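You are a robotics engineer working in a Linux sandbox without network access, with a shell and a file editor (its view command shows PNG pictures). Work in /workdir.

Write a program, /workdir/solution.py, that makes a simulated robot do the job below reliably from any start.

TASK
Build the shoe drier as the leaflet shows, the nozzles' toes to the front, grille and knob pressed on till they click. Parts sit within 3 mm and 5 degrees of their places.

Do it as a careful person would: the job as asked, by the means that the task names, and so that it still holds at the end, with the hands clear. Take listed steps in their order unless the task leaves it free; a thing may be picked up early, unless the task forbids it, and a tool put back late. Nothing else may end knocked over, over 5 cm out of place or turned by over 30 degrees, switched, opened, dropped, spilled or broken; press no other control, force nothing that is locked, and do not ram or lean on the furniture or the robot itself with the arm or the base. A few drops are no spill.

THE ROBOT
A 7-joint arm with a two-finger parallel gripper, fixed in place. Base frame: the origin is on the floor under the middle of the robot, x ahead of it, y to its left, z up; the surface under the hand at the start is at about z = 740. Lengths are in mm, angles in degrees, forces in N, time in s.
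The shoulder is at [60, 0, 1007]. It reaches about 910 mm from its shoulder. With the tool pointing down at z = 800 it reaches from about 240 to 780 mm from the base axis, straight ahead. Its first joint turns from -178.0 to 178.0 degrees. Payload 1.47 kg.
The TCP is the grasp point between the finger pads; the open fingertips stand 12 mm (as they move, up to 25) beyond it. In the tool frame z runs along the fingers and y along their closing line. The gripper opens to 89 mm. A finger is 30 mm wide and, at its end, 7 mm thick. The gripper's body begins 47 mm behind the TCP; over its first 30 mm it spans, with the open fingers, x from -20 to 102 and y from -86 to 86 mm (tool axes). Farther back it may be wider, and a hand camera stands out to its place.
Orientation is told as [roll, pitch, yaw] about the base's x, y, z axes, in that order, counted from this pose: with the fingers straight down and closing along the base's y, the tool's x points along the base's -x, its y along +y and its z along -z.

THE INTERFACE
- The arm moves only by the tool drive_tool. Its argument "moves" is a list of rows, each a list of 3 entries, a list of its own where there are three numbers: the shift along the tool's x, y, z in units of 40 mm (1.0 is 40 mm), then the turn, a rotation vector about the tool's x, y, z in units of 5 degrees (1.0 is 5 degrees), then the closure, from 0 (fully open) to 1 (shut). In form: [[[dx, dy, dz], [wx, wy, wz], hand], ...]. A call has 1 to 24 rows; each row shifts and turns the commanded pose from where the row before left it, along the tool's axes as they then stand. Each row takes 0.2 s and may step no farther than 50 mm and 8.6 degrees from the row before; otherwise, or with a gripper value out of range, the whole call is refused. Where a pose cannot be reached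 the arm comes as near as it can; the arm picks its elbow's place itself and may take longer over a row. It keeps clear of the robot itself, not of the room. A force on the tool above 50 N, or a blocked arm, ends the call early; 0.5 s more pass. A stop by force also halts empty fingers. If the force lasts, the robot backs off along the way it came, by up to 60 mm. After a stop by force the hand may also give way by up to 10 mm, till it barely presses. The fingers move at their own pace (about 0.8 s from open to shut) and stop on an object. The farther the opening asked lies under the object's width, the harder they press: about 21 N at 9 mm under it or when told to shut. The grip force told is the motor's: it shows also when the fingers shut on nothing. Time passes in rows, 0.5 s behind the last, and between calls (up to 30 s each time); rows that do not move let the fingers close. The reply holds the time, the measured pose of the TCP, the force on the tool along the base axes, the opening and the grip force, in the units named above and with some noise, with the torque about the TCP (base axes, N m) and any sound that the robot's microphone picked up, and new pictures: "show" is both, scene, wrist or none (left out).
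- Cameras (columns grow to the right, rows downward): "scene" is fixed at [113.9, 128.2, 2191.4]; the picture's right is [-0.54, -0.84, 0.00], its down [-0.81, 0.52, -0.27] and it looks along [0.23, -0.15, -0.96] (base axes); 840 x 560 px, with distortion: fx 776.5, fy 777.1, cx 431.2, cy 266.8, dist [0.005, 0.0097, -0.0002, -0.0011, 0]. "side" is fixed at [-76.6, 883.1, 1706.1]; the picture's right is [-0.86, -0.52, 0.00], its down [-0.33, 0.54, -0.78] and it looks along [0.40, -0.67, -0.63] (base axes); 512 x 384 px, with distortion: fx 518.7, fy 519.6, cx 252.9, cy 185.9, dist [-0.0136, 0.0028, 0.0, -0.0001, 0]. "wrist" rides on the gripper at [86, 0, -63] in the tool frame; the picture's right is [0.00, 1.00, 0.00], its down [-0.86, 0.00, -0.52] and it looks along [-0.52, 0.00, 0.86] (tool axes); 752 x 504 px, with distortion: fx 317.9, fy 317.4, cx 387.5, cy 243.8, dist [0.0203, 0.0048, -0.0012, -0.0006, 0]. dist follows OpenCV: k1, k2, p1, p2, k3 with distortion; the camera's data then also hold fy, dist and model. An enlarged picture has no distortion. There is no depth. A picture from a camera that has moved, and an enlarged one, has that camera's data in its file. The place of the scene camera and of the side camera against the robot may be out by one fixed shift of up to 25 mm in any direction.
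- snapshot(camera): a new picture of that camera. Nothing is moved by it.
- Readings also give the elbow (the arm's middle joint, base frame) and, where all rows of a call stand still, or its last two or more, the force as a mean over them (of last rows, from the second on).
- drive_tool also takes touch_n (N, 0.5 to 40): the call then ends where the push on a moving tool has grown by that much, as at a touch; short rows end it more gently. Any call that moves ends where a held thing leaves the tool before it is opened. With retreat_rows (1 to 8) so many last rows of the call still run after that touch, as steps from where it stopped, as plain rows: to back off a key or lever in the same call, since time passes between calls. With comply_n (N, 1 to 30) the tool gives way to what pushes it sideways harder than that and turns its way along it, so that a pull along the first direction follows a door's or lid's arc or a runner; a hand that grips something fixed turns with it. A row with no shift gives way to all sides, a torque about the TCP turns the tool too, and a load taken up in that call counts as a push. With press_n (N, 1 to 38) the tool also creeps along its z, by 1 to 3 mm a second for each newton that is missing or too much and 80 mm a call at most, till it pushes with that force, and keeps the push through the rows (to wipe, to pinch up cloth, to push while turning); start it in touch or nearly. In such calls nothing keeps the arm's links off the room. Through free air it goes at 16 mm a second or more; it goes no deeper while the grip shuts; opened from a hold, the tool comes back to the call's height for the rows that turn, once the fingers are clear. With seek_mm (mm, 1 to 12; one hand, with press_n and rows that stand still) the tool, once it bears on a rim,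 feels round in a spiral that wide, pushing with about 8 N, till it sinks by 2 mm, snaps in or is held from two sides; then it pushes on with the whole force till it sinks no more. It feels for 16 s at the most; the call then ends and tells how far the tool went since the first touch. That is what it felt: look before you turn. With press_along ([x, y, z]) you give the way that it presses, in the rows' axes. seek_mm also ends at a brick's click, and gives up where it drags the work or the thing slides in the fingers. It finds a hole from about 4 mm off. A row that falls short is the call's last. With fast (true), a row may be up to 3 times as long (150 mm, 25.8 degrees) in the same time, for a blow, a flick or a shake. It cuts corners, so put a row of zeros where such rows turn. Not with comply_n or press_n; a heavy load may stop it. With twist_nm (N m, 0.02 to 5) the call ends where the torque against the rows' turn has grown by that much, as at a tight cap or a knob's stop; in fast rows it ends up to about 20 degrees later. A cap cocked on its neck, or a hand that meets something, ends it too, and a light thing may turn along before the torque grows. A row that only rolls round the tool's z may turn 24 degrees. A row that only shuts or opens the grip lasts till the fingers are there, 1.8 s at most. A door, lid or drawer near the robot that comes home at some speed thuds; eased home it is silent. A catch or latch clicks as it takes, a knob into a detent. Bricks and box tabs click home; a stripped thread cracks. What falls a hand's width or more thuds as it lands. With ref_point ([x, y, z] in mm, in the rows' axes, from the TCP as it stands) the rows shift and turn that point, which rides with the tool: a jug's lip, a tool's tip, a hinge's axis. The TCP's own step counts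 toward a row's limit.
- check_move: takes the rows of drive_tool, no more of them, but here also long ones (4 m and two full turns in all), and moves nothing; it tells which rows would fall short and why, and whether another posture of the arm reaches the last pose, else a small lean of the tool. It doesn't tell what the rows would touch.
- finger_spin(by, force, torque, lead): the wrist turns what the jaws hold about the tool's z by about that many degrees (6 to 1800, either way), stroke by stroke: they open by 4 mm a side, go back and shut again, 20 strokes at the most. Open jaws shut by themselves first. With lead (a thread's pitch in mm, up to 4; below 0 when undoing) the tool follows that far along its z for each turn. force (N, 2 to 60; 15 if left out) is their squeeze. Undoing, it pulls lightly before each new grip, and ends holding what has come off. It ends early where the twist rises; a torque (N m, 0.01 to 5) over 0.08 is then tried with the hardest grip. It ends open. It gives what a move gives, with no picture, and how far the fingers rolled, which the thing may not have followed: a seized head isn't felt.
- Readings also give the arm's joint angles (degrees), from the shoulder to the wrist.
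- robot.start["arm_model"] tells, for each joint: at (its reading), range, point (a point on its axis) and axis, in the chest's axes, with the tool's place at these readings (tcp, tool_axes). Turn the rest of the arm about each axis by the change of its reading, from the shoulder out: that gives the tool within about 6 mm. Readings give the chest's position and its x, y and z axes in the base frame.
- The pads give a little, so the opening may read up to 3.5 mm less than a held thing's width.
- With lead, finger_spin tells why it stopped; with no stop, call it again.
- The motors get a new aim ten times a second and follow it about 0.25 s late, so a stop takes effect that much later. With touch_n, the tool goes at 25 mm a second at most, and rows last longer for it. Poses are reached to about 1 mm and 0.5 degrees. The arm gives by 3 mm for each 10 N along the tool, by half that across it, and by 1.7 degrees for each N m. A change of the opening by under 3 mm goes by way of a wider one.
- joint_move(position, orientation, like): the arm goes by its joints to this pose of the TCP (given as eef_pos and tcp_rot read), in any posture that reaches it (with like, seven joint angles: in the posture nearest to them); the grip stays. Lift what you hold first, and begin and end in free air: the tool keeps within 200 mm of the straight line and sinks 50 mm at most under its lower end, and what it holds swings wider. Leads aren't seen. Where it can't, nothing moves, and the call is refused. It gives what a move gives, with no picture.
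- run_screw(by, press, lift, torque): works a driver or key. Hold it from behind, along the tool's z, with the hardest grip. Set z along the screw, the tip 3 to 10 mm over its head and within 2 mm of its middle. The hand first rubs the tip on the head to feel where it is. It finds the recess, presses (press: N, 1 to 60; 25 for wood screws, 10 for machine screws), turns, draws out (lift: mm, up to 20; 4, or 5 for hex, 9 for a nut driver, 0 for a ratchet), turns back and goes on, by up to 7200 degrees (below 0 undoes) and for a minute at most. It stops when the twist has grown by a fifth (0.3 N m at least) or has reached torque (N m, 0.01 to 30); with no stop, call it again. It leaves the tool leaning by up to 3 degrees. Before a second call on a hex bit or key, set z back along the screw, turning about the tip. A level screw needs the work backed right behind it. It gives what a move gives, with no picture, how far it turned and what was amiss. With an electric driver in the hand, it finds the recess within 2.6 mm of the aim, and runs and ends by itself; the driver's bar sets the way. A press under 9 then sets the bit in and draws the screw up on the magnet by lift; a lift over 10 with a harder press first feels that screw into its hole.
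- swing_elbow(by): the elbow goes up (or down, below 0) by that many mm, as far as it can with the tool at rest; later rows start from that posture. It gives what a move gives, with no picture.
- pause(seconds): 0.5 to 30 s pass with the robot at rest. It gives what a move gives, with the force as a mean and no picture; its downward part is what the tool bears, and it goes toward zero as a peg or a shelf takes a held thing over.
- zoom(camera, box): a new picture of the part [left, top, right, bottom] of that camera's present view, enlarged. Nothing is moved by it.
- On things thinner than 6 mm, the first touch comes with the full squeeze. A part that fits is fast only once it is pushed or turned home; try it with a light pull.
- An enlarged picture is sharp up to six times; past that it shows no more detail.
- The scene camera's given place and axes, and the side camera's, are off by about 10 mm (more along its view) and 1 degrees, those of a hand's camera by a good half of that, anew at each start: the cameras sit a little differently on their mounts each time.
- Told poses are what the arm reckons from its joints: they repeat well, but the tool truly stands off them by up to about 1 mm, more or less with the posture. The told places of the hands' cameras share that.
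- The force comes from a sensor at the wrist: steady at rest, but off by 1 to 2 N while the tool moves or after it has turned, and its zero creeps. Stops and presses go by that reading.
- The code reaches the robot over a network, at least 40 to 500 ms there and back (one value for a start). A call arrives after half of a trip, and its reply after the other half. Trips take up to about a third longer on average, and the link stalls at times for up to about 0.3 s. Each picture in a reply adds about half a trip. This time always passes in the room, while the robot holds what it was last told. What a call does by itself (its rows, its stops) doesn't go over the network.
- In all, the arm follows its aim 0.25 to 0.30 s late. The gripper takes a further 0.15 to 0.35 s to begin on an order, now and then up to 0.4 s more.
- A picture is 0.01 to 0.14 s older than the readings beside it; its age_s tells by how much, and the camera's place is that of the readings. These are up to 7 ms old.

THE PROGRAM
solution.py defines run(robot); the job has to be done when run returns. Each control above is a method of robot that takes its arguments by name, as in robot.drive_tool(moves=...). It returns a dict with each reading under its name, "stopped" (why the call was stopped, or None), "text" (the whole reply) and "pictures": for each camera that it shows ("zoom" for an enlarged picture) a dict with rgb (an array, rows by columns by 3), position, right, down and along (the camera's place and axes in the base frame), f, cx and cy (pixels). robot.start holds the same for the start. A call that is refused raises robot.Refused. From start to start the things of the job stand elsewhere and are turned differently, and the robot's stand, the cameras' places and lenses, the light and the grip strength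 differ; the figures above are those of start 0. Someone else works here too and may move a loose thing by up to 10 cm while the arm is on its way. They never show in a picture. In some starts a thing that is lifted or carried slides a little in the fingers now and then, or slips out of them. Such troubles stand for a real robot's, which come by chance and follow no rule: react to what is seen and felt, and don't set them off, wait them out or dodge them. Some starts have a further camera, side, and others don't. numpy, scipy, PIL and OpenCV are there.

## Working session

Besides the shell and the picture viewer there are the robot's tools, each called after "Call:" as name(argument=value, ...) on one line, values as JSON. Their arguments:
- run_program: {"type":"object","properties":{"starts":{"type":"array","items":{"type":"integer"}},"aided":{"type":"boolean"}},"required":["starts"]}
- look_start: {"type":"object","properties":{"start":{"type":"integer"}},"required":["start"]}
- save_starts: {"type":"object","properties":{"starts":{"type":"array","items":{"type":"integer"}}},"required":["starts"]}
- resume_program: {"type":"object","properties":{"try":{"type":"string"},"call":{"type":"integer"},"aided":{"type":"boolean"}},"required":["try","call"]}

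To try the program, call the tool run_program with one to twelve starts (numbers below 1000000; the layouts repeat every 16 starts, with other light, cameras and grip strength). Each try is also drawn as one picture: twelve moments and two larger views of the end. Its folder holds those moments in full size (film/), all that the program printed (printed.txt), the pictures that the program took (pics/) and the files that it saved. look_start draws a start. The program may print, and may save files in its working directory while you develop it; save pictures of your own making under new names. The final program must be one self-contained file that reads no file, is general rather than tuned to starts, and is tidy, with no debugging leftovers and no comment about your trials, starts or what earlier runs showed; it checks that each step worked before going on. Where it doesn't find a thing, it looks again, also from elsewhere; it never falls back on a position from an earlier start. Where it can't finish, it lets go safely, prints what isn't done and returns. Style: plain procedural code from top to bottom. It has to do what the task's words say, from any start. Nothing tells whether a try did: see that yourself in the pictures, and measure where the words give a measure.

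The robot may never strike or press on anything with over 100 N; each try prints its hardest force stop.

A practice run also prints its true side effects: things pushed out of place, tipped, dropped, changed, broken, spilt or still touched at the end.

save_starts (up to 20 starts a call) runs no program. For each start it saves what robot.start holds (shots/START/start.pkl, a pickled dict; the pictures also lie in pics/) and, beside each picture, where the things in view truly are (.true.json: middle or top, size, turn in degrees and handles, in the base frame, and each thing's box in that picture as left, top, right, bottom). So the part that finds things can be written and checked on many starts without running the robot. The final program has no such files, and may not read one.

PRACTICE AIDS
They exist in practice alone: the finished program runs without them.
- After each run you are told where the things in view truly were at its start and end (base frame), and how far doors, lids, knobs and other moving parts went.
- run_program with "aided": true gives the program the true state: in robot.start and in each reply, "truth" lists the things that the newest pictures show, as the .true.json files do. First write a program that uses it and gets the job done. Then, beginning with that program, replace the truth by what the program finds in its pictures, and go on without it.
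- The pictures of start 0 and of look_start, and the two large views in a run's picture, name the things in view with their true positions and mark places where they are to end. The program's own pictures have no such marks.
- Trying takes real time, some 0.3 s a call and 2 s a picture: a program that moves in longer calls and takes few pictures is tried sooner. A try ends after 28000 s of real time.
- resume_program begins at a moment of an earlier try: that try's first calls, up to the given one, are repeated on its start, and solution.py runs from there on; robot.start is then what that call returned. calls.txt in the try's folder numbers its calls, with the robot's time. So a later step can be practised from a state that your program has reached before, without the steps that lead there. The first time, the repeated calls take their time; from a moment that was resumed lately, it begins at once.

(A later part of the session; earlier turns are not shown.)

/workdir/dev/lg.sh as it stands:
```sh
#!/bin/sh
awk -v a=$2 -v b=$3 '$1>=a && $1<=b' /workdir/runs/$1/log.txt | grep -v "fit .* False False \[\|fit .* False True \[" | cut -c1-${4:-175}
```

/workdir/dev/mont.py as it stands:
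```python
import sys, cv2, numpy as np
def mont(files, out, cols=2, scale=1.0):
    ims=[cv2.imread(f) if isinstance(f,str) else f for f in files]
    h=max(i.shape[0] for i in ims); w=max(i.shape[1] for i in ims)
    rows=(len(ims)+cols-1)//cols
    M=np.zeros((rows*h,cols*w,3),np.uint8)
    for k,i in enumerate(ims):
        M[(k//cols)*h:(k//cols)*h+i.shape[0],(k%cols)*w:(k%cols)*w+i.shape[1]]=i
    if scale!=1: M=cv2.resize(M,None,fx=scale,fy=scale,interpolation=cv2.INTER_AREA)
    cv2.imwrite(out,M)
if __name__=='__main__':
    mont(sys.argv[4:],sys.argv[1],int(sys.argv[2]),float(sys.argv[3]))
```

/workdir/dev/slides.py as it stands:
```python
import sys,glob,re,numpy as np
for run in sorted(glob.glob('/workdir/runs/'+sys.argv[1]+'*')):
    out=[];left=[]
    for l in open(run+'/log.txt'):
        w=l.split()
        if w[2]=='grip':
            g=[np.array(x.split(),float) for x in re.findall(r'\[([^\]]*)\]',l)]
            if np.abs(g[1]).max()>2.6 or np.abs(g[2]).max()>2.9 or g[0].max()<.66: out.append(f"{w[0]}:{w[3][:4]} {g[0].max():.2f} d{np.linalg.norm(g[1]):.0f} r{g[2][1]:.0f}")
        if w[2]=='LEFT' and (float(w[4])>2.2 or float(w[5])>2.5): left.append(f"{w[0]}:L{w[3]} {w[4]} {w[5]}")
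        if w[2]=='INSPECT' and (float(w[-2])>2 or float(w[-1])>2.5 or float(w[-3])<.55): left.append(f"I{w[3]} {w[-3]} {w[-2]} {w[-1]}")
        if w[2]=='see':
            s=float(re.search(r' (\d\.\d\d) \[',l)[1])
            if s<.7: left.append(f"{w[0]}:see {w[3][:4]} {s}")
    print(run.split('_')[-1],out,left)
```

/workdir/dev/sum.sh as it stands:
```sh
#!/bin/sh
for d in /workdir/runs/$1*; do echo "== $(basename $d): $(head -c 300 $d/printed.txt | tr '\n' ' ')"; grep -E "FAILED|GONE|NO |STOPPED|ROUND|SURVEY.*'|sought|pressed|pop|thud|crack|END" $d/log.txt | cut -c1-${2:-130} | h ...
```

Call:
run_program(starts=[22,40,41,26,28,29,30,50,47,36,27,19])

```text
start 22: the program ran to its end; ended at 989 s after 639 calls; force stops 0; side effects: none; picture: runs/015_start22/film.png
truly, at the start (base frame, mm): drip collar middle [328.0, 421.0, 758.0], turned 146.0 degrees; air tube middle [651.0, 254.0, 792.0], turned 101.0 degrees; nozzle middle [400.0, -175.0, 784.0], turned -90.0 degrees; drip collar middle [644.0, 343.0, 758.0], turned 25.0 degrees; air tube middle [378.0, 506.0, 782.0], turned 46.0 degrees; nozzle middle [387.0, -282.0, 784.0], turned 67.0 degrees; drip collar middle [485.0, 447.0, 758.0], turned -67.0 degrees; air tube middle [571.0, 273.0, 792.0], turned 77.0 degrees; riser tube middle [425.0, -352.0, 782.0], turned -154.0 degrees; nozzle middle [515.0, -175.0, 784.0], turned -90.0 degrees; drip collar middle [520.0, 353.0, 758.0], turned -97.0 degrees; air tube middle [620.0, 485.0, 782.0], turned 140.0 degrees; riser tube middle [478.0, -426.0, 758.0], turned 176.0 degrees; nozzle middle [515.0, -285.0, 784.0], turned -90.0 degrees; charcoal cartridge middle [346.0, -109.0, 772.0], turned -116.0 degrees; charcoal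 cartridge middle [433.0, -54.0, 772.0], turned 121.0 degrees
truly, at the end (base frame, mm): drip collar middle [507.0, -60.0, 803.0], turned 75.0 degrees; air tube middle [507.0, 159.0, 845.0], turned 86.0 degrees; nozzle middle [496.0, -61.0, 906.0], turned -90.0 degrees; drip collar middle [598.0, -60.0, 803.0], turned 41.0 degrees; air tube middle [598.0, -60.0, 845.0], turned -15.0 degrees; nozzle middle [587.0, -60.0, 956.0], turned -89.0 degrees; drip collar middle [598.0, 160.0, 803.0], turned -96.0 degrees; air tube middle [596.0, 160.0, 845.0], turned 63.0 degrees; riser tube middle [597.0, 159.0, 905.0], turned -94.0 degrees; nozzle middle [495.0, 159.0, 906.0], turned -90.0 degrees; drip collar middle [508.0, 160.0, 803.0], turned -42.0 degrees; air tube middle [508.0, -60.0, 845.0], turned 123.0 degrees; riser tube middle [598.0, -60.0, 905.0], turned -142.0 degrees; nozzle middle [585.0, 159.0, 956.0], turned -90.0 degrees; charcoal cartridge middle [516.0, 97.0, 817.0], turned -86.0 degrees; charcoal cartridge middle [515.0, 4.0, 817.0], turned 122.0 degrees
The shoe drier is built.

start 40: the program ran to its end; ended at 882 s after 546 calls; force stops 0; side effects: none; picture: runs/015_start40/film.png
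truly, at the start (base frame, mm): drip collar middle [397.0, 494.0, 748.0], turned 75.0 degrees; air tube middle [470.0, 414.0, 792.0], turned 1.0 degrees; nozzle middle [400.0, -175.0, 784.0], turned -90.0 degrees; drip collar middle [370.0, 381.0, 758.0], turned -57.0 degrees; air tube middle [634.0, 251.0, 792.0], turned -83.0 degrees; nozzle middle [400.0, -285.0, 784.0], turned -90.0 degrees; drip collar middle [499.0, 499.0, 748.0], turned 61.0 degrees; air tube middle [652.0, 375.0, 792.0], turned 158.0 degrees; riser tube middle [516.0, -341.0, 782.0], turned -154.0 degrees; nozzle middle [515.0, -175.0, 784.0], turned -90.0 degrees; drip collar middle [612.0, 492.0, 748.0], turned -118.0 degrees; air tube middle [657.0, 305.0, 792.0], turned 85.0 degrees; riser tube middle [624.0, -272.0, 782.0], turned 9.0 degrees; nozzle middle [515.0, -285.0, 784.0], turned -90.0 degrees; charcoal cartridge middle [338.0, -235.0, 772.0], turned -91.0 degrees; charcoal cartridge middle [429.0, -118.0, 772.0], turned 34.0 degrees
truly, at the end (base frame, mm): drip collar middle [597.0, -60.0, 803.0], turned 15.0 degrees; air tube middle [598.0, 160.0, 845.0], turned -29.0 degrees; nozzle middle [495.0, -60.0, 906.0], turned -90.0 degrees; drip collar middle [598.0, 160.0, 803.0], turned -101.0 degrees; air tube middle [506.0, -60.0, 845.0], turned -113.0 degrees; nozzle middle [585.0, -60.0, 956.0], turned -90.0 degrees; drip collar middle [508.0, 160.0, 803.0], turned 32.0 degrees; air tube middle [598.0, -60.0, 845.0], turned 114.0 degrees; riser tube middle [598.0, -60.0, 905.0], turned -79.0 degrees; nozzle middle [496.0, 159.0, 906.0], turned -90.0 degrees; drip collar middle [508.0, -60.0, 803.0], turned -172.0 degrees; air tube middle [508.0, 160.0, 845.0], turned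 55.0 degrees; riser tube middle [598.0, 160.0, 905.0], turned 54.0 degrees; nozzle middle [586.0, 160.0, 956.0], turned -90.0 degrees; charcoal cartridge middle [517.0, 96.0, 817.0], turned -1.0 degrees; charcoal cartridge middle [517.0, 4.0, 817.0], turned -11.0 degrees
The shoe drier is built.

start 41: the program ran to its end; ended at 954 s after 615 calls; force stops 0; side effects: none; picture: runs/015_start41/film.png
truly, at the start (base frame, mm): drip collar middle [377.0, 360.0, 758.0], turned -90.0 degrees; air tube middle [632.0, 192.0, 792.0], turned 63.0 degrees; nozzle middle [400.0, -225.0, 784.0], turned -90.0 degrees; drip collar middle [377.0, 272.0, 758.0], turned -90.0 degrees; air tube middle [408.0, 428.0, 782.0], turned -106.0 degrees; nozzle middle [400.0, -335.0, 784.0], turned -90.0 degrees; drip collar middle [673.0, 266.0, 758.0], turned 49.0 degrees; air tube middle [591.0, 271.0, 792.0], turned -103.0 degrees; riser tube middle [519.0, -408.0, 782.0], turned 151.0 degrees; nozzle middle [515.0, -225.0, 784.0], turned -90.0 degrees; drip collar middle [498.0, 261.0, 758.0], turned 153.0 degrees; air tube middle [616.0, 390.0, 792.0], turned -108.0 degrees; riser tube middle [587.0, -212.0, 782.0], turned 164.0 degrees; nozzle middle [515.0, -335.0, 784.0], turned -90.0 degrees; charcoal cartridge middle [521.0, 186.0, 772.0], turned 104.0 degrees; charcoal cartridge middle [633.0, -267.0, 772.0], turned -119.0 degrees
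truly, at the end (base frame, mm): drip collar middle [507.0, 111.0, 803.0], turned -60.0 degrees; air tube middle [507.0, -111.0, 845.0], turned 33.0 degrees; nozzle middle [495.0, -110.0, 906.0], turned -89.0 degrees; drip collar middle [597.0, 110.0, 803.0], turned -120.0 degrees; air tube middle [507.0, 111.0, 845.0], turned -136.0 degrees; nozzle middle [587.0, -110.0, 956.0], turned -90.0 degrees; drip collar middle [507.0, -109.0, 803.0], turned -38.0 degrees; air tube middle [597.0, 110.0, 845.0], turned -118.0 degrees; riser tube middle [597.0, 111.0, 905.0], turned -150.0 degrees; nozzle middle [496.0, 111.0, 906.0], turned -90.0 degrees; drip collar middle [597.0, -110.0, 803.0], turned 92.0 degrees; air tube middle [598.0, -110.0, 845.0], turned -152.0 degrees; riser tube middle [598.0, -110.0, 905.0], turned 149.0 degrees; nozzle middle [585.0, 111.0, 956.0], turned -91.0 degrees; charcoal cartridge middle [517.0, -46.0, 817.0], turned 13.0 degrees; charcoal cartridge middle [516.0, 47.0, 817.0], turned -89.0 degrees
The shoe drier is built.

start 26: the program ran to its end; ended at 828 s after 618 calls; force stops 0; side effects: none; picture: runs/015_start26/film.png
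truly, at the start (base frame, mm): drip collar middle [642.0, 318.0, 758.0], turned -172.0 degrees; air tube middle [379.0, 373.0, 792.0], turned -72.0 degrees; nozzle middle [400.0, -225.0, 784.0], turned -90.0 degrees; drip collar middle [339.0, 282.0, 758.0], turned -69.0 degrees; air tube middle [720.0, 246.0, 782.0], turned 178.0 degrees; nozzle middle [400.0, -335.0, 784.0], turned -90.0 degrees; drip collar middle [401.0, 444.0, 748.0], turned 27.0 degrees; air tube middle [330.0, -7.0, 792.0], turned -178.0 degrees; riser tube middle [460.0, -475.0, 758.0], turned 173.0 degrees; nozzle middle [515.0, -225.0, 784.0], turned -90.0 degrees; drip collar middle [545.0, 254.0, 758.0], turned -114.0 degrees; air tube middle [629.0, 186.0, 792.0], turned -111.0 degrees; riser tube middle [670.0, -383.0, 782.0], turned 159.0 degrees; nozzle middle [515.0, -335.0, 784.0], turned -90.0 degrees; charcoal cartridge middle [309.0, -88.0, 762.0], turned 34.0 degrees; charcoal cartridge middle [442.0, -275.0, 772.0], turned 104.0 degrees
truly, at the end (base frame, mm): drip collar middle [598.0, 111.0, 803.0], turned -172.0 degrees; air tube middle [597.0, -110.0, 845.0], turned -132.0 degrees; nozzle middle [495.0, -110.0, 906.0], turned -90.0 degrees; drip collar middle [508.0, 111.0, 803.0], turned -39.0 degrees; air tube middle [506.0, -110.0, 845.0], turned 73.0 degrees; nozzle middle [587.0, -110.0, 956.0], turned -89.0 degrees; drip collar middle [508.0, -110.0, 803.0], turned -123.0 degrees; air tube middle [597.0, 111.0, 845.0], turned -163.0 degrees; riser tube middle [598.0, -109.0, 905.0], turned -50.0 degrees; nozzle middle [496.0, 111.0, 906.0], turned -90.0 degrees; drip collar middle [598.0, -110.0, 803.0], turned -159.0 degrees; air tube middle [508.0, 110.0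, 845.0], turned -120.0 degrees; riser tube middle [598.0, 111.0, 905.0], turned -160.0 degrees; nozzle middle [586.0, 111.0, 956.0], turned -89.0 degrees; charcoal cartridge middle [516.0, 46.0, 817.0], turned 95.0 degrees; charcoal cartridge middle [517.0, -46.0, 817.0], turned 178.0 degrees
The shoe drier is built.

start 28: the program ran to its end; ended at 3119 s after 1907 calls; force stops 0; side effects: none; picture: runs/015_start28/film.png
truly, at the start (base frame, mm): drip collar middle [512.0, 496.0, 748.0], turned -98.0 degrees; air tube middle [652.0, 445.0, 792.0], turned 83.0 degrees; nozzle middle [400.0, -175.0, 784.0], turned -90.0 degrees; drip collar middle [351.0, 269.0, 758.0], turned -144.0 degrees; air tube middle [666.0, 360.0, 792.0], turned -131.0 degrees; nozzle middle [400.0, -285.0, 784.0], turned -90.0 degrees; drip collar middle [368.0, 430.0, 758.0], turned -152.0 degrees; air tube middle [636.0, 274.0, 792.0], turned -19.0 degrees; riser tube middle [539.0, -354.0, 782.0], turned 36.0 degrees; nozzle middle [515.0, -175.0, 784.0], turned -90.0 degrees; drip collar middle [465.0, 290.0, 758.0], turned 24.0 degrees; air tube middle [583.0, 425.0, 792.0], turned 138.0 degrees; riser tube middle [745.0, -266.0, 758.0], turned 90.0 degrees; nozzle middle [515.0, -285.0, 784.0], turned -90.0 degrees; charcoal cartridge middle [341.0, -112.0, 772.0], turned -13.0 degrees; charcoal cartridge middle [399.0, -20.0, 772.0], turned 15.0 degrees
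truly, at the end (base frame, mm): drip collar middle [508.0, -60.0, 803.0], turned 108.0 degrees; air tube middle [507.0, -60.0, 845.0], turned 37.0 degrees; nozzle middle [377.0, -174.0, 776.0], turned -88.0 degrees; drip collar middle [598.0, 160.0, 803.0], turned -174.0 degrees; air tube middle [508.0, 160.0, 845.0], turned -147.0 degrees; nozzle middle [496.0, -59.0, 906.0], turned -89.0 degrees; drip collar middle [597.0, -60.0, 803.0], turned 127.0 degrees; air tube middle [598.0, 160.0, 845.0], turned -34.0 degrees; riser tube middle [598.0, 161.0, 905.0], turned 81.0 degrees; nozzle middle [493.0, -153.0, 769.0], turned 112.0 degrees; drip collar middle [508.0, 161.0, 803.0], turned 54.0 degrees; air tube middle [598.0, -60.0, 845.0], turned 93.0 degrees; riser tube middle [597.0, -59.0, 905.0], turned 17.0 degrees; nozzle middle [496.0, 161.0, 906.0], turned -90.0 degrees; charcoal cartridge middle [517.0, 4.0, 817.0], turned 2.0 degrees; charcoal cartridge middle [517.0, 97.0, 817.0], turned 30.0 degrees
Not done, still to be fitted: nozzle, nozzle

start 29: the program ran to its end; ended at 761 s after 541 calls; force stops 0; side effects: none; picture: runs/015_start29/film.png
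truly, at the start (base frame, mm): drip collar middle [340.0, 422.0, 758.0], turned -8.0 degrees; air tube middle [420.0, 509.0, 782.0], turned 31.0 degrees; nozzle middle [400.0, -175.0, 784.0], turned -90.0 degrees; drip collar middle [377.0, 322.0, 758.0], turned -90.0 degrees; air tube middle [467.0, 439.0, 792.0], turned 171.0 degrees; nozzle middle [400.0, -285.0, 784.0], turned -90.0 degrees; drip collar middle [472.0, 355.0, 758.0], turned 132.0 degrees; air tube middle [610.0, 428.0, 792.0], turned 176.0 degrees; riser tube middle [512.0, -357.0, 782.0], turned 102.0 degrees; nozzle middle [515.0, -175.0, 784.0], turned -90.0 degrees; drip collar middle [683.0, 359.0, 756.0], turned 35.0 degrees; air tube middle [547.0, 258.0, 792.0], turned 165.0 degrees; riser tube middle [410.0, -68.0, 782.0], turned -160.0 degrees; nozzle middle [515.0, -285.0, 784.0], turned -90.0 degrees; charcoal cartridge middle [315.0, -206.0, 762.0], turned -159.0 degrees; charcoal cartridge middle [458.0, -221.0, 772.0], turned -85.0 degrees
truly, at the end (base frame, mm): drip collar middle [508.0, 160.0, 803.0], turned -38.0 degrees; air tube middle [508.0, 160.0, 845.0], turned -15.0 degrees; nozzle middle [496.0, -60.0, 906.0], turned -89.0 degrees; drip collar middle [598.0, 160.0, 803.0], turned -120.0 degrees; air tube middle [598.0, -60.0, 845.0], turned 126.0 degrees; nozzle middle [586.0, -61.0, 956.0], turned -89.0 degrees; drip collar middle [598.0, -60.0, 803.0], turned 71.0 degrees; air tube middle [507.0, -61.0, 845.0], turned 131.0 degrees; riser tube middle [598.0, 160.0, 905.0], turned 162.0 degrees; nozzle middle [496.0, 161.0, 906.0], turned -90.0 degrees; drip collar middle [506.0, -60.0, 803.0], turned 63.0 degrees; air tube middle [598.0, 160.0, 845.0], turned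 149.0 degrees; riser tube middle [598.0, -60.0, 905.0], turned -114.0 degrees; nozzle middle [587.0, 159.0, 956.0], turned -89.0 degrees; charcoal cartridge middle [515.0, 96.0, 817.0], turned -129.0 degrees; charcoal cartridge middle [515.0, 4.0, 817.0], turned 5.0 degrees
The shoe drier is built.

start 30: the program ran to its end; ended at 932 s after 544 calls; force stops 0; side effects: none; picture: runs/015_start30/film.png
truly, at the start (base frame, mm): drip collar middle [393.0, 365.0, 757.0], turned 176.0 degrees; air tube middle [628.0, 221.0, 792.0], turned 179.0 degrees; nozzle middle [400.0, -275.0, 784.0], turned -90.0 degrees; drip collar middle [322.0, 240.0, 757.0], turned -20.0 degrees; air tube middle [525.0, 224.0, 792.0], turned 119.0 degrees; nozzle middle [400.0, -385.0, 784.0], turned -90.0 degrees; drip collar middle [643.0, 332.0, 758.0], turned -115.0 degrees; air tube middle [521.0, 405.0, 757.0], turned 0.0 degrees; riser tube middle [641.0, -423.0, 782.0], turned -8.0 degrees; nozzle middle [515.0, -275.0, 784.0], turned -90.0 degrees; drip collar middle [607.0, 148.0, 758.0], turned 109.0 degrees; air tube middle [328.0, 102.0, 792.0], turned 84.0 degrees; riser tube middle [707.0, -350.0, 772.0], turned -114.0 degrees; nozzle middle [515.0, -385.0, 784.0], turned -90.0 degrees; charcoal cartridge middle [443.0, 151.0, 772.0], turned -76.0 degrees; charcoal cartridge middle [430.0, -332.0, 772.0], turned -162.0 degrees
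truly, at the end (base frame, mm): drip collar middle [597.0, -160.0, 803.0], turned 53.0 degrees; air tube middle [507.0, -160.0, 845.0], turned 142.0 degrees; nozzle middle [586.0, 60.0, 956.0], turned -89.0 degrees; drip collar middle [507.0, 60.0, 803.0], turned 26.0 degrees; air tube middle [597.0, -159.0, 845.0], turned 74.0 degrees; nozzle middle [587.0, -159.0, 956.0], turned -92.0 degrees; drip collar middle [597.0, 60.0, 803.0], turned -99.0 degrees; air tube middle [597.0, 60.0, 845.0], turned -91.0 degrees; riser tube middle [598.0, -159.0, 905.0], turned 7.0 degrees; nozzle middle [496.0, 59.0, 906.0], turned -89.0 degrees; drip collar middle [508.0, -160.0, 803.0], turned -25.0 degrees; air tube middle [507.0, 60.0, 845.0], turned 70.0 degrees; riser tube middle [598.0, 60.0, 905.0], turned -83.0 degrees; nozzle middle [496.0, -160.0, 906.0], turned -88.0 degrees; charcoal cartridge middle [517.0, -3.0, 817.0], turned -91.0 degrees; charcoal cartridge middle [516.0, -95.0, 817.0], turned -87.0 degrees
The shoe drier is built.

start 50: the program ran to its end; ended at 818 s after 561 calls; force stops 0; side effects: none; picture: runs/015_start50/film.png
truly, at the start (base frame, mm): drip collar middle [474.0, 485.0, 758.0], turned -168.0 degrees; air tube middle [735.0, 315.0, 792.0], turned -158.0 degrees; nozzle middle [479.0, -113.0, 783.0], turned 152.0 degrees; drip collar middle [622.0, 550.0, 748.0], turned -143.0 degrees; air tube middle [552.0, 296.0, 792.0], turned 80.0 degrees; nozzle middle [500.0, -235.0, 784.0], turned -90.0 degrees; drip collar middle [725.0, 480.0, 758.0], turned -115.0 degrees; air tube middle [655.0, 296.0, 792.0], turned -91.0 degrees; riser tube middle [722.0, -149.0, 782.0], turned -21.0 degrees; nozzle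 middle [572.0, -143.0, 769.0], turned 153.0 degrees; drip collar middle [553.0, 392.0, 758.0], turned 160.0 degrees; air tube middle [429.0, 359.0, 792.0], turned 158.0 degrees; riser tube middle [458.0, -303.0, 782.0], turned -57.0 degrees; nozzle middle [615.0, -235.0, 784.0], turned -90.0 degrees; charcoal cartridge middle [769.0, 89.0, 772.0], turned -95.0 degrees; charcoal cartridge middle [454.0, 0.0, 772.0], turned -33.0 degrees
truly, at the end (base frame, mm): drip collar middle [698.0, 210.0, 803.0], turned 162.0 degrees; air tube middle [607.0, -10.0, 845.0], turned 172.0 degrees; nozzle middle [479.0, -113.0, 783.0], turned 152.0 degrees; drip collar middle [608.0, 210.0, 803.0], turned -143.0 degrees; air tube middle [698.0, 210.0, 845.0], turned 64.0 degrees; nozzle middle [500.0, -235.0, 784.0], turned -90.0 degrees; drip collar middle [606.0, -10.0, 803.0], turned 21.0 degrees; air tube middle [608.0, 210.0, 845.0], turned -107.0 degrees; riser tube middle [722.0, -149.0, 782.0], turned -21.0 degrees; nozzle middle [572.0, -143.0, 769.0], turned 153.0 degrees; drip collar middle [697.0, -10.0, 803.0], turned 100.0 degrees; air tube middle [697.0, -10.0, 845.0], turned 113.0 degrees; riser tube middle [458.0, -303.0, 782.0], turned -57.0 degrees; nozzle middle [615.0, -235.0, 784.0], turned -90.0 degrees; charcoal cartridge middle [616.0, 54.0, 817.0], turned -96.0 degrees; charcoal cartridge middle [616.0, 146.0, 817.0], turned -19.0 degrees
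Not done, still to be fitted: riser, riser, nozzle, nozzle, nozzle, nozzle

start 47: the program ran to its end; ended at 849 s after 538 calls; force stops 0; side effects: none; picture: runs/015_start47/film.png
truly, at the start (base frame, mm): drip collar middle [432.0, 444.0, 758.0], turned 24.0 degrees; air tube middle [716.0, 510.0, 757.0], turned -4.0 degrees; nozzle middle [450.0, -175.0, 784.0], turned -90.0 degrees; drip collar middle [624.0, 376.0, 758.0], turned -2.0 degrees; air tube middle [555.0, 307.0, 792.0], turned -171.0 degrees; nozzle middle [450.0, -285.0, 784.0], turned -90.0 degrees; drip collar middle [745.0, 321.0, 754.0], turned 84.0 degrees; air tube middle [461.0, 338.0, 792.0], turned 96.0 degrees; riser tube middle [707.0, -197.0, 782.0], turned -119.0 degrees; nozzle middle [565.0, -175.0, 784.0], turned -90.0 degrees; drip collar middle [526.0, 415.0, 758.0], turned 18.0 degrees; air tube middle [633.0, 307.0, 792.0], turned 116.0 degrees; riser tube middle [703.0, -264.0, 782.0], turned 125.0 degrees; nozzle middle [565.0, -285.0, 784.0], turned -90.0 degrees; charcoal cartridge middle [383.0, -291.0, 772.0], turned 44.0 degrees; charcoal cartridge middle [407.0, -129.0, 772.0], turned -9.0 degrees
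truly, at the end (base frame, mm): drip collar middle [647.0, 161.0, 803.0], turned 24.0 degrees; air tube middle [647.0, 161.0, 845.0], turned -45.0 degrees; nozzle middle [546.0, -60.0, 906.0], turned -90.0 degrees; drip collar middle [557.0, 161.0, 803.0], turned -2.0 degrees; air tube middle [558.0, -60.0, 845.0], turned 165.0 degrees; nozzle middle [636.0, -60.0, 956.0], turned -90.0 degrees; drip collar middle [558.0, -60.0, 803.0], turned -173.0 degrees; air tube middle [558.0, 160.0, 845.0], turned 65.0 degrees; riser tube middle [649.0, -60.0, 905.0], turned -105.0 degrees; nozzle middle [545.0, 159.0, 906.0], turned -89.0 degrees; drip collar middle [648.0, -60.0, 803.0], turned -67.0 degrees; air tube middle [648.0, -60.0, 845.0], turned 86.0 degrees; riser tube middle [647.0, 161.0, 905.0], turned -161.0 degrees; nozzle middle [634.0, 161.0, 956.0], turned -89.0 degrees; charcoal cartridge middle [567.0, 4.0, 817.0], turned 30.0 degrees; charcoal cartridge middle [566.0, 97.0, 817.0], turned 49.0 degrees
The shoe drier is built.

start 36: the program ran to its end; ended at 542 s after 412 calls; force stops 0; side effects: none; picture: runs/015_start36/film.png
truly, at the start (base frame, mm): drip collar middle [41.0, 443.0, 758.0], turned -134.0 degrees; air tube middle [197.0, 766.0, 758.0], turned -139.0 degrees; nozzle middle [477.0, 88.0, 784.0], turned -45.0 degrees; drip collar middle [59.0, 611.0, 748.0], turned -53.0 degrees; air tube middle [112.0, 415.0, 792.0], turned -133.0 degrees; nozzle middle [555.0, 11.0, 784.0], turned -45.0 degrees; drip collar middle [-18.0, 494.0, 755.0], turned -74.0 degrees; air tube middle [292.0, 639.0, 792.0], turned 121.0 degrees; riser tube middle [619.0, 216.0, 782.0], turned 16.0 degrees; nozzle middle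 [559.0, 170.0, 784.0], turned -45.0 degrees; drip collar middle [204.0, 518.0, 758.0], turned -136.0 degrees; air tube middle [308.0, 511.0, 792.0], turned 151.0 degrees; riser tube middle [609.0, -32.0, 782.0], turned -13.0 degrees; nozzle middle [636.0, 92.0, 784.0], turned -45.0 degrees; charcoal cartridge middle [410.0, 139.0, 772.0], turned 64.0 degrees; charcoal cartridge middle [457.0, 158.0, 772.0], turned 35.0 degrees
truly, at the end (base frame, mm): drip collar middle [535.0, 310.0, 803.0], turned 136.0 degrees; air tube middle [197.0, 766.0, 758.0], turned -139.0 degrees; nozzle middle [477.0, 88.0, 784.0], turned -45.0 degrees; drip collar middle [59.0, 611.0, 748.0], turned -53.0 degrees; air tube middle [112.0, 415.0, 792.0], turned -133.0 degrees; nozzle middle [555.0, 11.0, 784.0], turned -45.0 degrees; drip collar middle [316.0, 402.0, 803.0], turned 166.0 degrees; air tube middle [292.0, 639.0, 792.0], turned 121.0 degrees; riser tube middle [619.0, 216.0, 782.0], turned 16.0 degrees; nozzle middle [559.0, 170.0, 784.0], turned -45.0 degrees; drip collar middle [380.0, 465.0, 803.0], turned -151.0 degrees; air tube middle [308.0, 511.0, 792.0], turned 151.0 degrees; riser tube middle [609.0, -32.0, 782.0], turned -13.0 degrees; nozzle middle [636.0, 92.0, 784.0], turned -45.0 degrees; charcoal cartridge middle [368.0, 363.0, 817.0], turned 94.0 degrees; charcoal cartridge middle [433.0, 298.0, 817.0], turned 20.0 degrees
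Not done, still to be fitted: collar, air tube, air tube, air tube, air tube, riser, riser, nozzle, nozzle, nozzle, nozzle

start 27: the program ran to its end; ended at 840 s after 571 calls; force stops 0; side effects: none; picture: runs/015_start27/film.png
truly, at the start (base frame, mm): drip collar middle [448.0, 487.0, 748.0], turned -22.0 degrees; air tube middle [438.0, 344.0, 792.0], turned -174.0 degrees; nozzle middle [400.0, -175.0, 784.0], turned -90.0 degrees; drip collar middle [353.0, 384.0, 758.0], turned -54.0 degrees; air tube middle [359.0, 530.0, 757.0], turned 176.0 degrees; nozzle middle [400.0, -285.0, 784.0], turned -90.0 degrees; drip collar middle [351.0, 241.0, 758.0], turned -102.0 degrees; air tube middle [554.0, 339.0, 792.0], turned -180.0 degrees; riser tube middle [399.0, -100.0, 782.0], turned -159.0 degrees; nozzle middle [498.0, -180.0, 783.0], turned 129.0 degrees; drip collar middle [623.0, 390.0, 758.0], turned -158.0 degrees; air tube middle [545.0, 522.0, 758.0], turned 177.0 degrees; riser tube middle [660.0, -334.0, 782.0], turned 145.0 degrees; nozzle middle [515.0, -285.0, 784.0], turned -90.0 degrees; charcoal cartridge middle [315.0, -18.0, 762.0], turned -49.0 degrees; charcoal cartridge middle [711.0, -201.0, 762.0], turned 86.0 degrees
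truly, at the end (base frame, mm): drip collar middle [507.0, -61.0, 803.0], turned -67.0 degrees; air tube middle [508.0, 160.0, 845.0], turned 156.0 degrees; nozzle middle [496.0, 159.0, 906.0], turned -88.0 degrees; drip collar middle [598.0, -60.0, 803.0], turned -100.0 degrees; air tube middle [597.0, 160.0, 845.0], turned -179.0 degrees; nozzle middle [586.0, 161.0, 956.0], turned -90.0 degrees; drip collar middle [507.0, 161.0, 803.0], turned -57.0 degrees; air tube middle [507.0, -59.0, 845.0], turned -97.0 degrees; riser tube middle [597.0, -60.0, 905.0], turned -143.0 degrees; nozzle middle [586.0, -59.0, 956.0], turned -90.0 degrees; drip collar middle [597.0, 160.0, 803.0], turned -173.0 degrees; air tube middle [598.0, -60.0, 845.0], turned 134.0 degrees; riser tube middle [598.0, 160.0, 905.0], turned -170.0 degrees; nozzle middle [496.0, -59.0, 906.0], turned -91.0 degrees; charcoal cartridge middle [516.0, 4.0, 817.0], turned -49.0 degrees; charcoal cartridge middle [517.0, 96.0, 817.0], turned 115.0 degrees
The shoe drier is built.

start 19: the program ran to its end; ended at 854 s after 548 calls; force stops 0; side effects: none; picture: runs/015_start19/film.png
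truly, at the start (base frame, mm): drip collar middle [329.0, 401.0, 758.0], turned -158.0 degrees; air tube middle [372.0, 506.0, 782.0], turned 157.0 degrees; nozzle middle [400.0, -175.0, 784.0], turned -90.0 degrees; drip collar middle [363.0, 319.0, 758.0], turned 169.0 degrees; air tube middle [610.0, 243.0, 792.0], turned -5.0 degrees; nozzle middle [386.0, -268.0, 783.0], turned 117.0 degrees; drip collar middle [420.0, 421.0, 758.0], turned 58.0 degrees; air tube middle [469.0, 497.0, 782.0], turned -122.0 degrees; riser tube middle [612.0, -192.0, 782.0], turned -2.0 degrees; nozzle middle [515.0, -175.0, 784.0], turned -90.0 degrees; drip collar middle [589.0, 500.0, 748.0], turned 171.0 degrees; air tube middle [627.0, 382.0, 792.0], turned -168.0 degrees; riser tube middle [388.0, -430.0, 758.0], turned 176.0 degrees; nozzle middle [515.0, -285.0, 784.0], turned -90.0 degrees; charcoal cartridge middle [532.0, -224.0, 772.0], turned -156.0 degrees; charcoal cartridge middle [336.0, 151.0, 772.0], turned -178.0 degrees
truly, at the end (base frame, mm): drip collar middle [598.0, -60.0, 803.0], turned 157.0 degrees; air tube middle [598.0, 160.0, 845.0], turned 113.0 degrees; nozzle middle [495.0, -60.0, 906.0], turned -90.0 degrees; drip collar middle [597.0, 160.0, 803.0], turned 155.0 degrees; air tube middle [507.0, -61.0, 845.0], turned -34.0 degrees; nozzle middle [586.0, -61.0, 956.0], turned -89.0 degrees; drip collar middle [506.0, 161.0, 803.0], turned 119.0 degrees; air tube middle [507.0, 161.0, 845.0], turned -150.0 degrees; riser tube middle [598.0, 160.0, 905.0], turned 28.0 degrees; nozzle middle [495.0, 161.0, 906.0], turned -90.0 degrees; drip collar middle [507.0, -60.0, 803.0], turned 127.0 degrees; air tube middle [596.0, -60.0, 845.0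], turned 162.0 degrees; riser tube middle [597.0, -60.0, 905.0], turned 75.0 degrees; nozzle middle [586.0, 159.0, 956.0], turned -90.0 degrees; charcoal cartridge middle [516.0, 4.0, 817.0], turned -81.0 degrees; charcoal cartridge middle [517.0, 96.0, 817.0], turned 167.0 degrees
The shoe drier is built.
```

```bash
cd /workdir; sh dev/sum.sh 015 150 14; python dev/slides.py 015 | cut -c1-400
```

```text
== 015_start19: The shoe drier is built. 
548  854.0 END cpu 82.10
== 015_start22: The shoe drier is built. 
 67   79.9 SURVEY 10 {'riser': 1}
154  236.2 SOUND [heard: pop]
159  245.4 pressed [0.32 0.27 0.53] [-0.40 0.10 1.30] True
473  736.1 FAILED
476  743.1 STOPPED refused it found no way there; nothing moved
497  771.2 ROUND 3 {}
638  989.3 END cpu 138.71
== 015_start26: The shoe drier is built. 
 82  107.3 FAILED
 95  119.0 GONE filter [468.21 357.37 749.68] 0.00 s002.jpg
 95  119.0 ROUND 3 {}
455  616.6 STOPPED refused it found no way there; nothing moved
459  622.2 FAILED
483  650.5 ROUND 3 {}
617  827.7 END cpu 87.48
== 015_start27: The shoe drier is built. 
373  545.9 STOPPED the held thing left the tool; the commanded pose is now the measured one
373  545.9 FAILED
388  563.5 ROUND 3 {}
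571  840.0 END cpu 104.86
== 015_start28: Not done, still to be fitted: nozzle, nozzle 
 76  107.2 FAILED
 89  119.4 ROUND 3 {}
474  684.2 STOPPED refused it found no way there; nothing moved
485  698.9 FAILED
508  728.8 ROUND 3 {}
547  784.9 FAILED
560  797.4 GONE nozzle [ 525.24 -175.12  749.9 ] 0.09 s093.jpg
560  797.4 ROUND 3 {}
575  832.5 FAILED
588  846.6 GONE nozzle [ 410.76 -174.84  749.9 ] 0.16 s095.jpg
588  846.6 ROUND 3 {'nozzle': 1}
629  902.5 SURVEY 10 {'nozzle': 1}
669  967.9 SURVEY 20 {'nozzle': 1}
709 1041.5 SURVEY 30 {'nozzle': 1}
== 015_start29: The shoe drier is built. 
541  761.5 END cpu 106.61
== 015_start30: The shoe drier is built. 
544  931.9 END cpu 108.63
== 015_start36: Not done, still to be fitted: collar, air tube, air tube, air tube, air tube, riser, riser, nozzle, nozzle, nozzle, nozzle 
265  385.8 GONE air tube [112.84 415.73 750.57] 0.36 s041.jpg
265  385.8 FAILED
278  397.8 ROUND 3 {}
282  402.8 GONE air tube [113.03 415.59 750.57] 0.41 s042.jpg
282  402.8 FAILED
295  414.6 ROUND 3 {}
299  419.6 GONE air tube [113.06 415.64 750.57] 0.38 s043.jpg
299  419.6 FAILED
312  431.4 ROUND 3 {}
330  456.1 GONE air tube [112.92 415.83 750.57] 0.37 s047.jpg
330  456.1 FAILED
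343  467.8 ROUND 3 {}
347  472.6 GONE air tube [112.95 415.7  750.57] 0.36 s048.jpg
347  472.6 FAILED
== 015_start40: The shoe drier is built. 
114  184.6 SOUND [heard: pop]
119  194.2 pressed [0.48 0.41 0.26] [-0.10 0.00 0.90] True
546  882.1 END cpu 89.29
== 015_start41: The shoe drier is built. 
121  188.3 STOPPED stopped in row 8: it sank and bears again, or is held from two sides; the commanded pose is now the measured one
121  188.3 sought 0.19
323  507.8 FAILED
336  522.4 ROUND 3 {}
615  953.7 END cpu 98.70
== 015_start47: The shoe drier is built. 
538  848.9 END cpu 121.44
== 015_start50: Not done, still to be fitted: riser, riser, nozzle, nozzle, nozzle, nozzle 
304  465.8 STOPPED refused it found no way there; nothing moved
414  636.6 GONE riser [ 721.25 -150.8   749.6 ] 0.36 s072.jpg
414  636.6 FAILED
427  650.1 ROUND 3 {}
431  657.1 GONE riser [ 721.44 -150.46  749.6 ] 0.31 s073.jpg
431  657.1 FAILED
444  671.4 ROUND 3 {}
448  677.9 GONE riser [ 721.49 -150.33  749.6 ] 0.34 s074.jpg
448  677.9 FAILED
461  692.2 ROUND 3 {}
478  717.3 GONE riser [ 721.53 -150.39  749.6 ] 0.36 s078.jpg
478  717.3 FAILED
491  731.8 ROUND 3 {}
495  738.3 GONE riser [ 721.57 -150.27  749.6 ] 0.41 s079.jpg
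start19 ['431:rise 0.47 d0 r0'] ['437:see rise 0.54']
start22 ['468:rise 0.94 d7 r4', '593:nozz 0.83 d1 r3'] ['I18 0.71 2.77 0.23', 'I14 0.81 2.23 0.00']
start26 ['454:rise 0.93 d5 r4'] ['603:L18 2.26 0.38', 'I18 0.79 2.16 1.03']
start27 ['527:nozz 0.81 d1 r4', '551:nozz 0.85 d1 r3'] []
start28 ['473:rise 0.85 d8 r6'] ['76:see filt 0.23']
start29 ['86:filt 0.64 d0 r0', '131:cart 0.63 d0 r1', '324:air 0.62 d1 r-0', '521:nozz 0.59 d1 r1'] ['527:L18 2.28 1.03', 'I13 0.86 2.02 0.00', 'I17 0.82 2.08 1.62']
start30 [] ['458:L15 2.35 0.33', '506:L17 2.24 1.08']
start36 [] []
start40 [] []
start41 [] []
start47 ['298:air 0.88 d3 r-3', '302:air 0.92 d3 r-3'] []
start50 [] ['I1 0.38 0.56 0.12']
```

```bash
cd /workdir/dev; cat > mo.py <<'E'
from util import *
ims=[]
for a in sys.argv[3:]:
    r,ns=a.split(':'); b,s=r.split('_')
    for n in ns.split(','):
        im=cv2.imread(f'/workdir/runs/{b}_start{s}/s{int(n):03d}.jpg'); cv2.putText(im,f'{s}:{n}',(5,25),0,.8,(0,255,255),2); ims.append(im)
mont(ims,'/workdir/dev/o1.png',int(sys.argv[1]),float(sys.argv[2]))
E
grep -E "^(431|437|4[23][0-9]) " ../runs/015_start19/log.txt | cut -c1-170; grep -E "^ ?(86|131|324|521) " ../runs/015_start29/log.txt | cut -c1-170; sh lg.sh 015_start28 465 600 160 | grep -v " fit "; python mo.py 2 1 015_36:41 015_50:72 015_28:93,95
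```

```text
421  655.5 see riser 0.99 [ 0.17 -0.61 -0.  ] 0.30 s073.jpg
425  662.5 closed 35.80 36.00 [ 0.29 -0.54  0.29] [-0.27 -0.08 -0.11] [0.00 -0.20 0.40] 28.00
427  664.4 grip riser [0.97 0.93 0.91] [0.08 1.03 1.46] [-0.24  1.37 -0.18] s074.jpg
431  672.1 grip riser [0.47 0.44 0.42 0.40 0.37 0.46 0.31 0.40] [0.1  0.36 0.05] [ 0.07  0.16 -0.42] s075.jpg
432  672.1 seat air tube 0.53 30 [0.99 4.7  0.29] [-0.15 -0.02  0.  ] s076.jpg
434  679.2 lowered [0.5  0.23 0.03] [-0.30 0.10 5.80] False
437  682.9 see riser 0.54 [-0.2  -0.77 -0.  ] 0.00 s077.jpg
437  682.9 LEFT 14 0.80 0.00
437  682.9 PLAN 15 nozzle [ 526.33 -174.88  750.58] 0.06 0.00 False
 86  124.0 grip filter [0.64 0.62 0.58 0.56 0.54 0.55 0.46 0.30] [ 0.11  0.01 -0.09] [0.12 0.1  0.07] s003.jpg
131  186.0 grip cartridge [0.63 0.63 0.61 0.57 0.55 0.43 0.03 0.31] [-0.39  0.16 -0.13] [-0.15  0.87 -0.66] s012.jpg
324  456.0 grip air tube [0.62 0.61 0.59 0.56 0.53 0.53 0.04 0.17] [-0.27  0.81  0.  ] [-0.63 -0.11 -0.53] s052.jpg
521  732.6 grip nozzle [0.59 0.59 0.56 0.56 0.55 0.53 0.12 0.49] [-0.42  0.13  0.8 ] [-0.44  0.77  0.02] s093.jpg
467  673.8 closed 35.60 36.00 [ 0.37 -0.37 -0.12] [ 0.15  0.11 -0.02] [-0.10 0.00 -0.10] 27.00
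469  675.6 grip riser [0.99 0.97 0.94] [-0.45 -0.25 -0.14] [0.5  0.25 0.33] s079.jpg
473  682.7 grip riser [0.31 0.67 0.64 0.85] [ 4.1  -0.31  7.06] [0.17 5.62 0.31] s080.jpg
474  684.2 STOPPED refused it found no way there; nothing moved
478  691.4 grip riser [0.99 0.96 0.93] [-0.05 -0.11  0.06] [ 0.31  0.04 -0.2 ] s081.jpg
479  691.4 seat air tube 0.86 43 [-1.68  0.67  0.14] [-0.05 -0.11 -0.  ] s082.jpg
481  696.2 lowered [ 0.38 -0.19 13.42] [0.10 -0.10 0.70] True
484  698.9 grip riser [0.98 0.97 0.94] [-0.29  0.14 -0.33] [-0.1  -0.33 -0.08] s083.jpg
485  698.9 seat air tube 0.82 11 [-0.25 -1.58  0.29] [-0.01  0.05 -0.  ] s084.jpg
485  698.9 FAILED
490  708.3 grip riser [0.99 0.96 0.93] [0.16 1.28 0.27] [-0.93  0.13 -0.66] s085.jpg
492  713.0 lowered [0.65 0.46 0.25] [-0.40 -0.20 0.40] True
495  715.9 see riser 0.95 [-5.69 -1.57  0.  ] 0.00 s086.jpg
508  728.8 ROUND 3 {}
508  728.8 PLAN 14 riser [585.61 309.09 749.9 ] 0.00 0.00 False
516  738.4 see riser 0.99 [-0.24  0.35 -0.  ] 0.00 s087.jpg
520  744.8 closed 35.30 36.00 [0.46 0.06 0.91] [-0.2  0.2  0.2] [0.40 0.00 0.40] 26.10
522  746.8 grip riser [0.95 0.93 0.91] [-0.44 -0.02  0.11] [ 0.15 -0.04  0.03] s088.jpg
526  752.0 grip riser [0.97 0.95 0.92] [ 0.01  0.01 -0.02] [-0.03 -0.03 -0.18] s089.jpg
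527  752.0 seat air tube 0.91 149 [ 0.34 -0.4  -0.32] [0.01 0.01 0.  ] s090.jpg
529  758.6 lowered [-0.31  0.32  0.31] [0.00 0.20 0.50] True
532  761.6 see riser 1.00 [-0.64  0.35  0.  ] 0.00 s091.jpg
532  761.6 LEFT 14 0.73 0.00
532  761.6 PLAN 15 nozzle [ 525.75 -174.32  749.9 ] 0.06 0.00 False
540  772.8 see nozzle 0.98 [-0.52 -0.79  0.  ] 0.00 s092.jpg
544  779.4 closed 35.60 36 [ 0.26 -0.41  0.51] [ 0.1   0.   -0.17] [0.20 0.80 0.70] 26.90
547  784.9 FAILED
560  797.4 GONE nozzle [ 525.24 -175.12  749.9 ] 0.09 s093.jpg
560  797.4 in seat nozzle 0.00
560  797.4 ROUND 3 {}
560  797.4 PLAN 15 nozzle [ 410.76 -174.18  749.9 ] 0.08 0.00 False
568  820.9 see nozzle 0.96 [ 0.01 -0.67  0.  ] 0.00 s094.jpg
572  827.3 closed 35.60 36 [ 1.01  0.34 -0.93] [ 0.2  -0.    0.01] [0.20 0.00 0.20] 26.10
575  832.5 FAILED
588  846.6 GONE nozzle [ 410.76 -174.84  749.9 ] 0.16 s095.jpg
588  846.6 in seat nozzle 0.00
588  846.6 ROUND 3 {'nozzle': 1}
```

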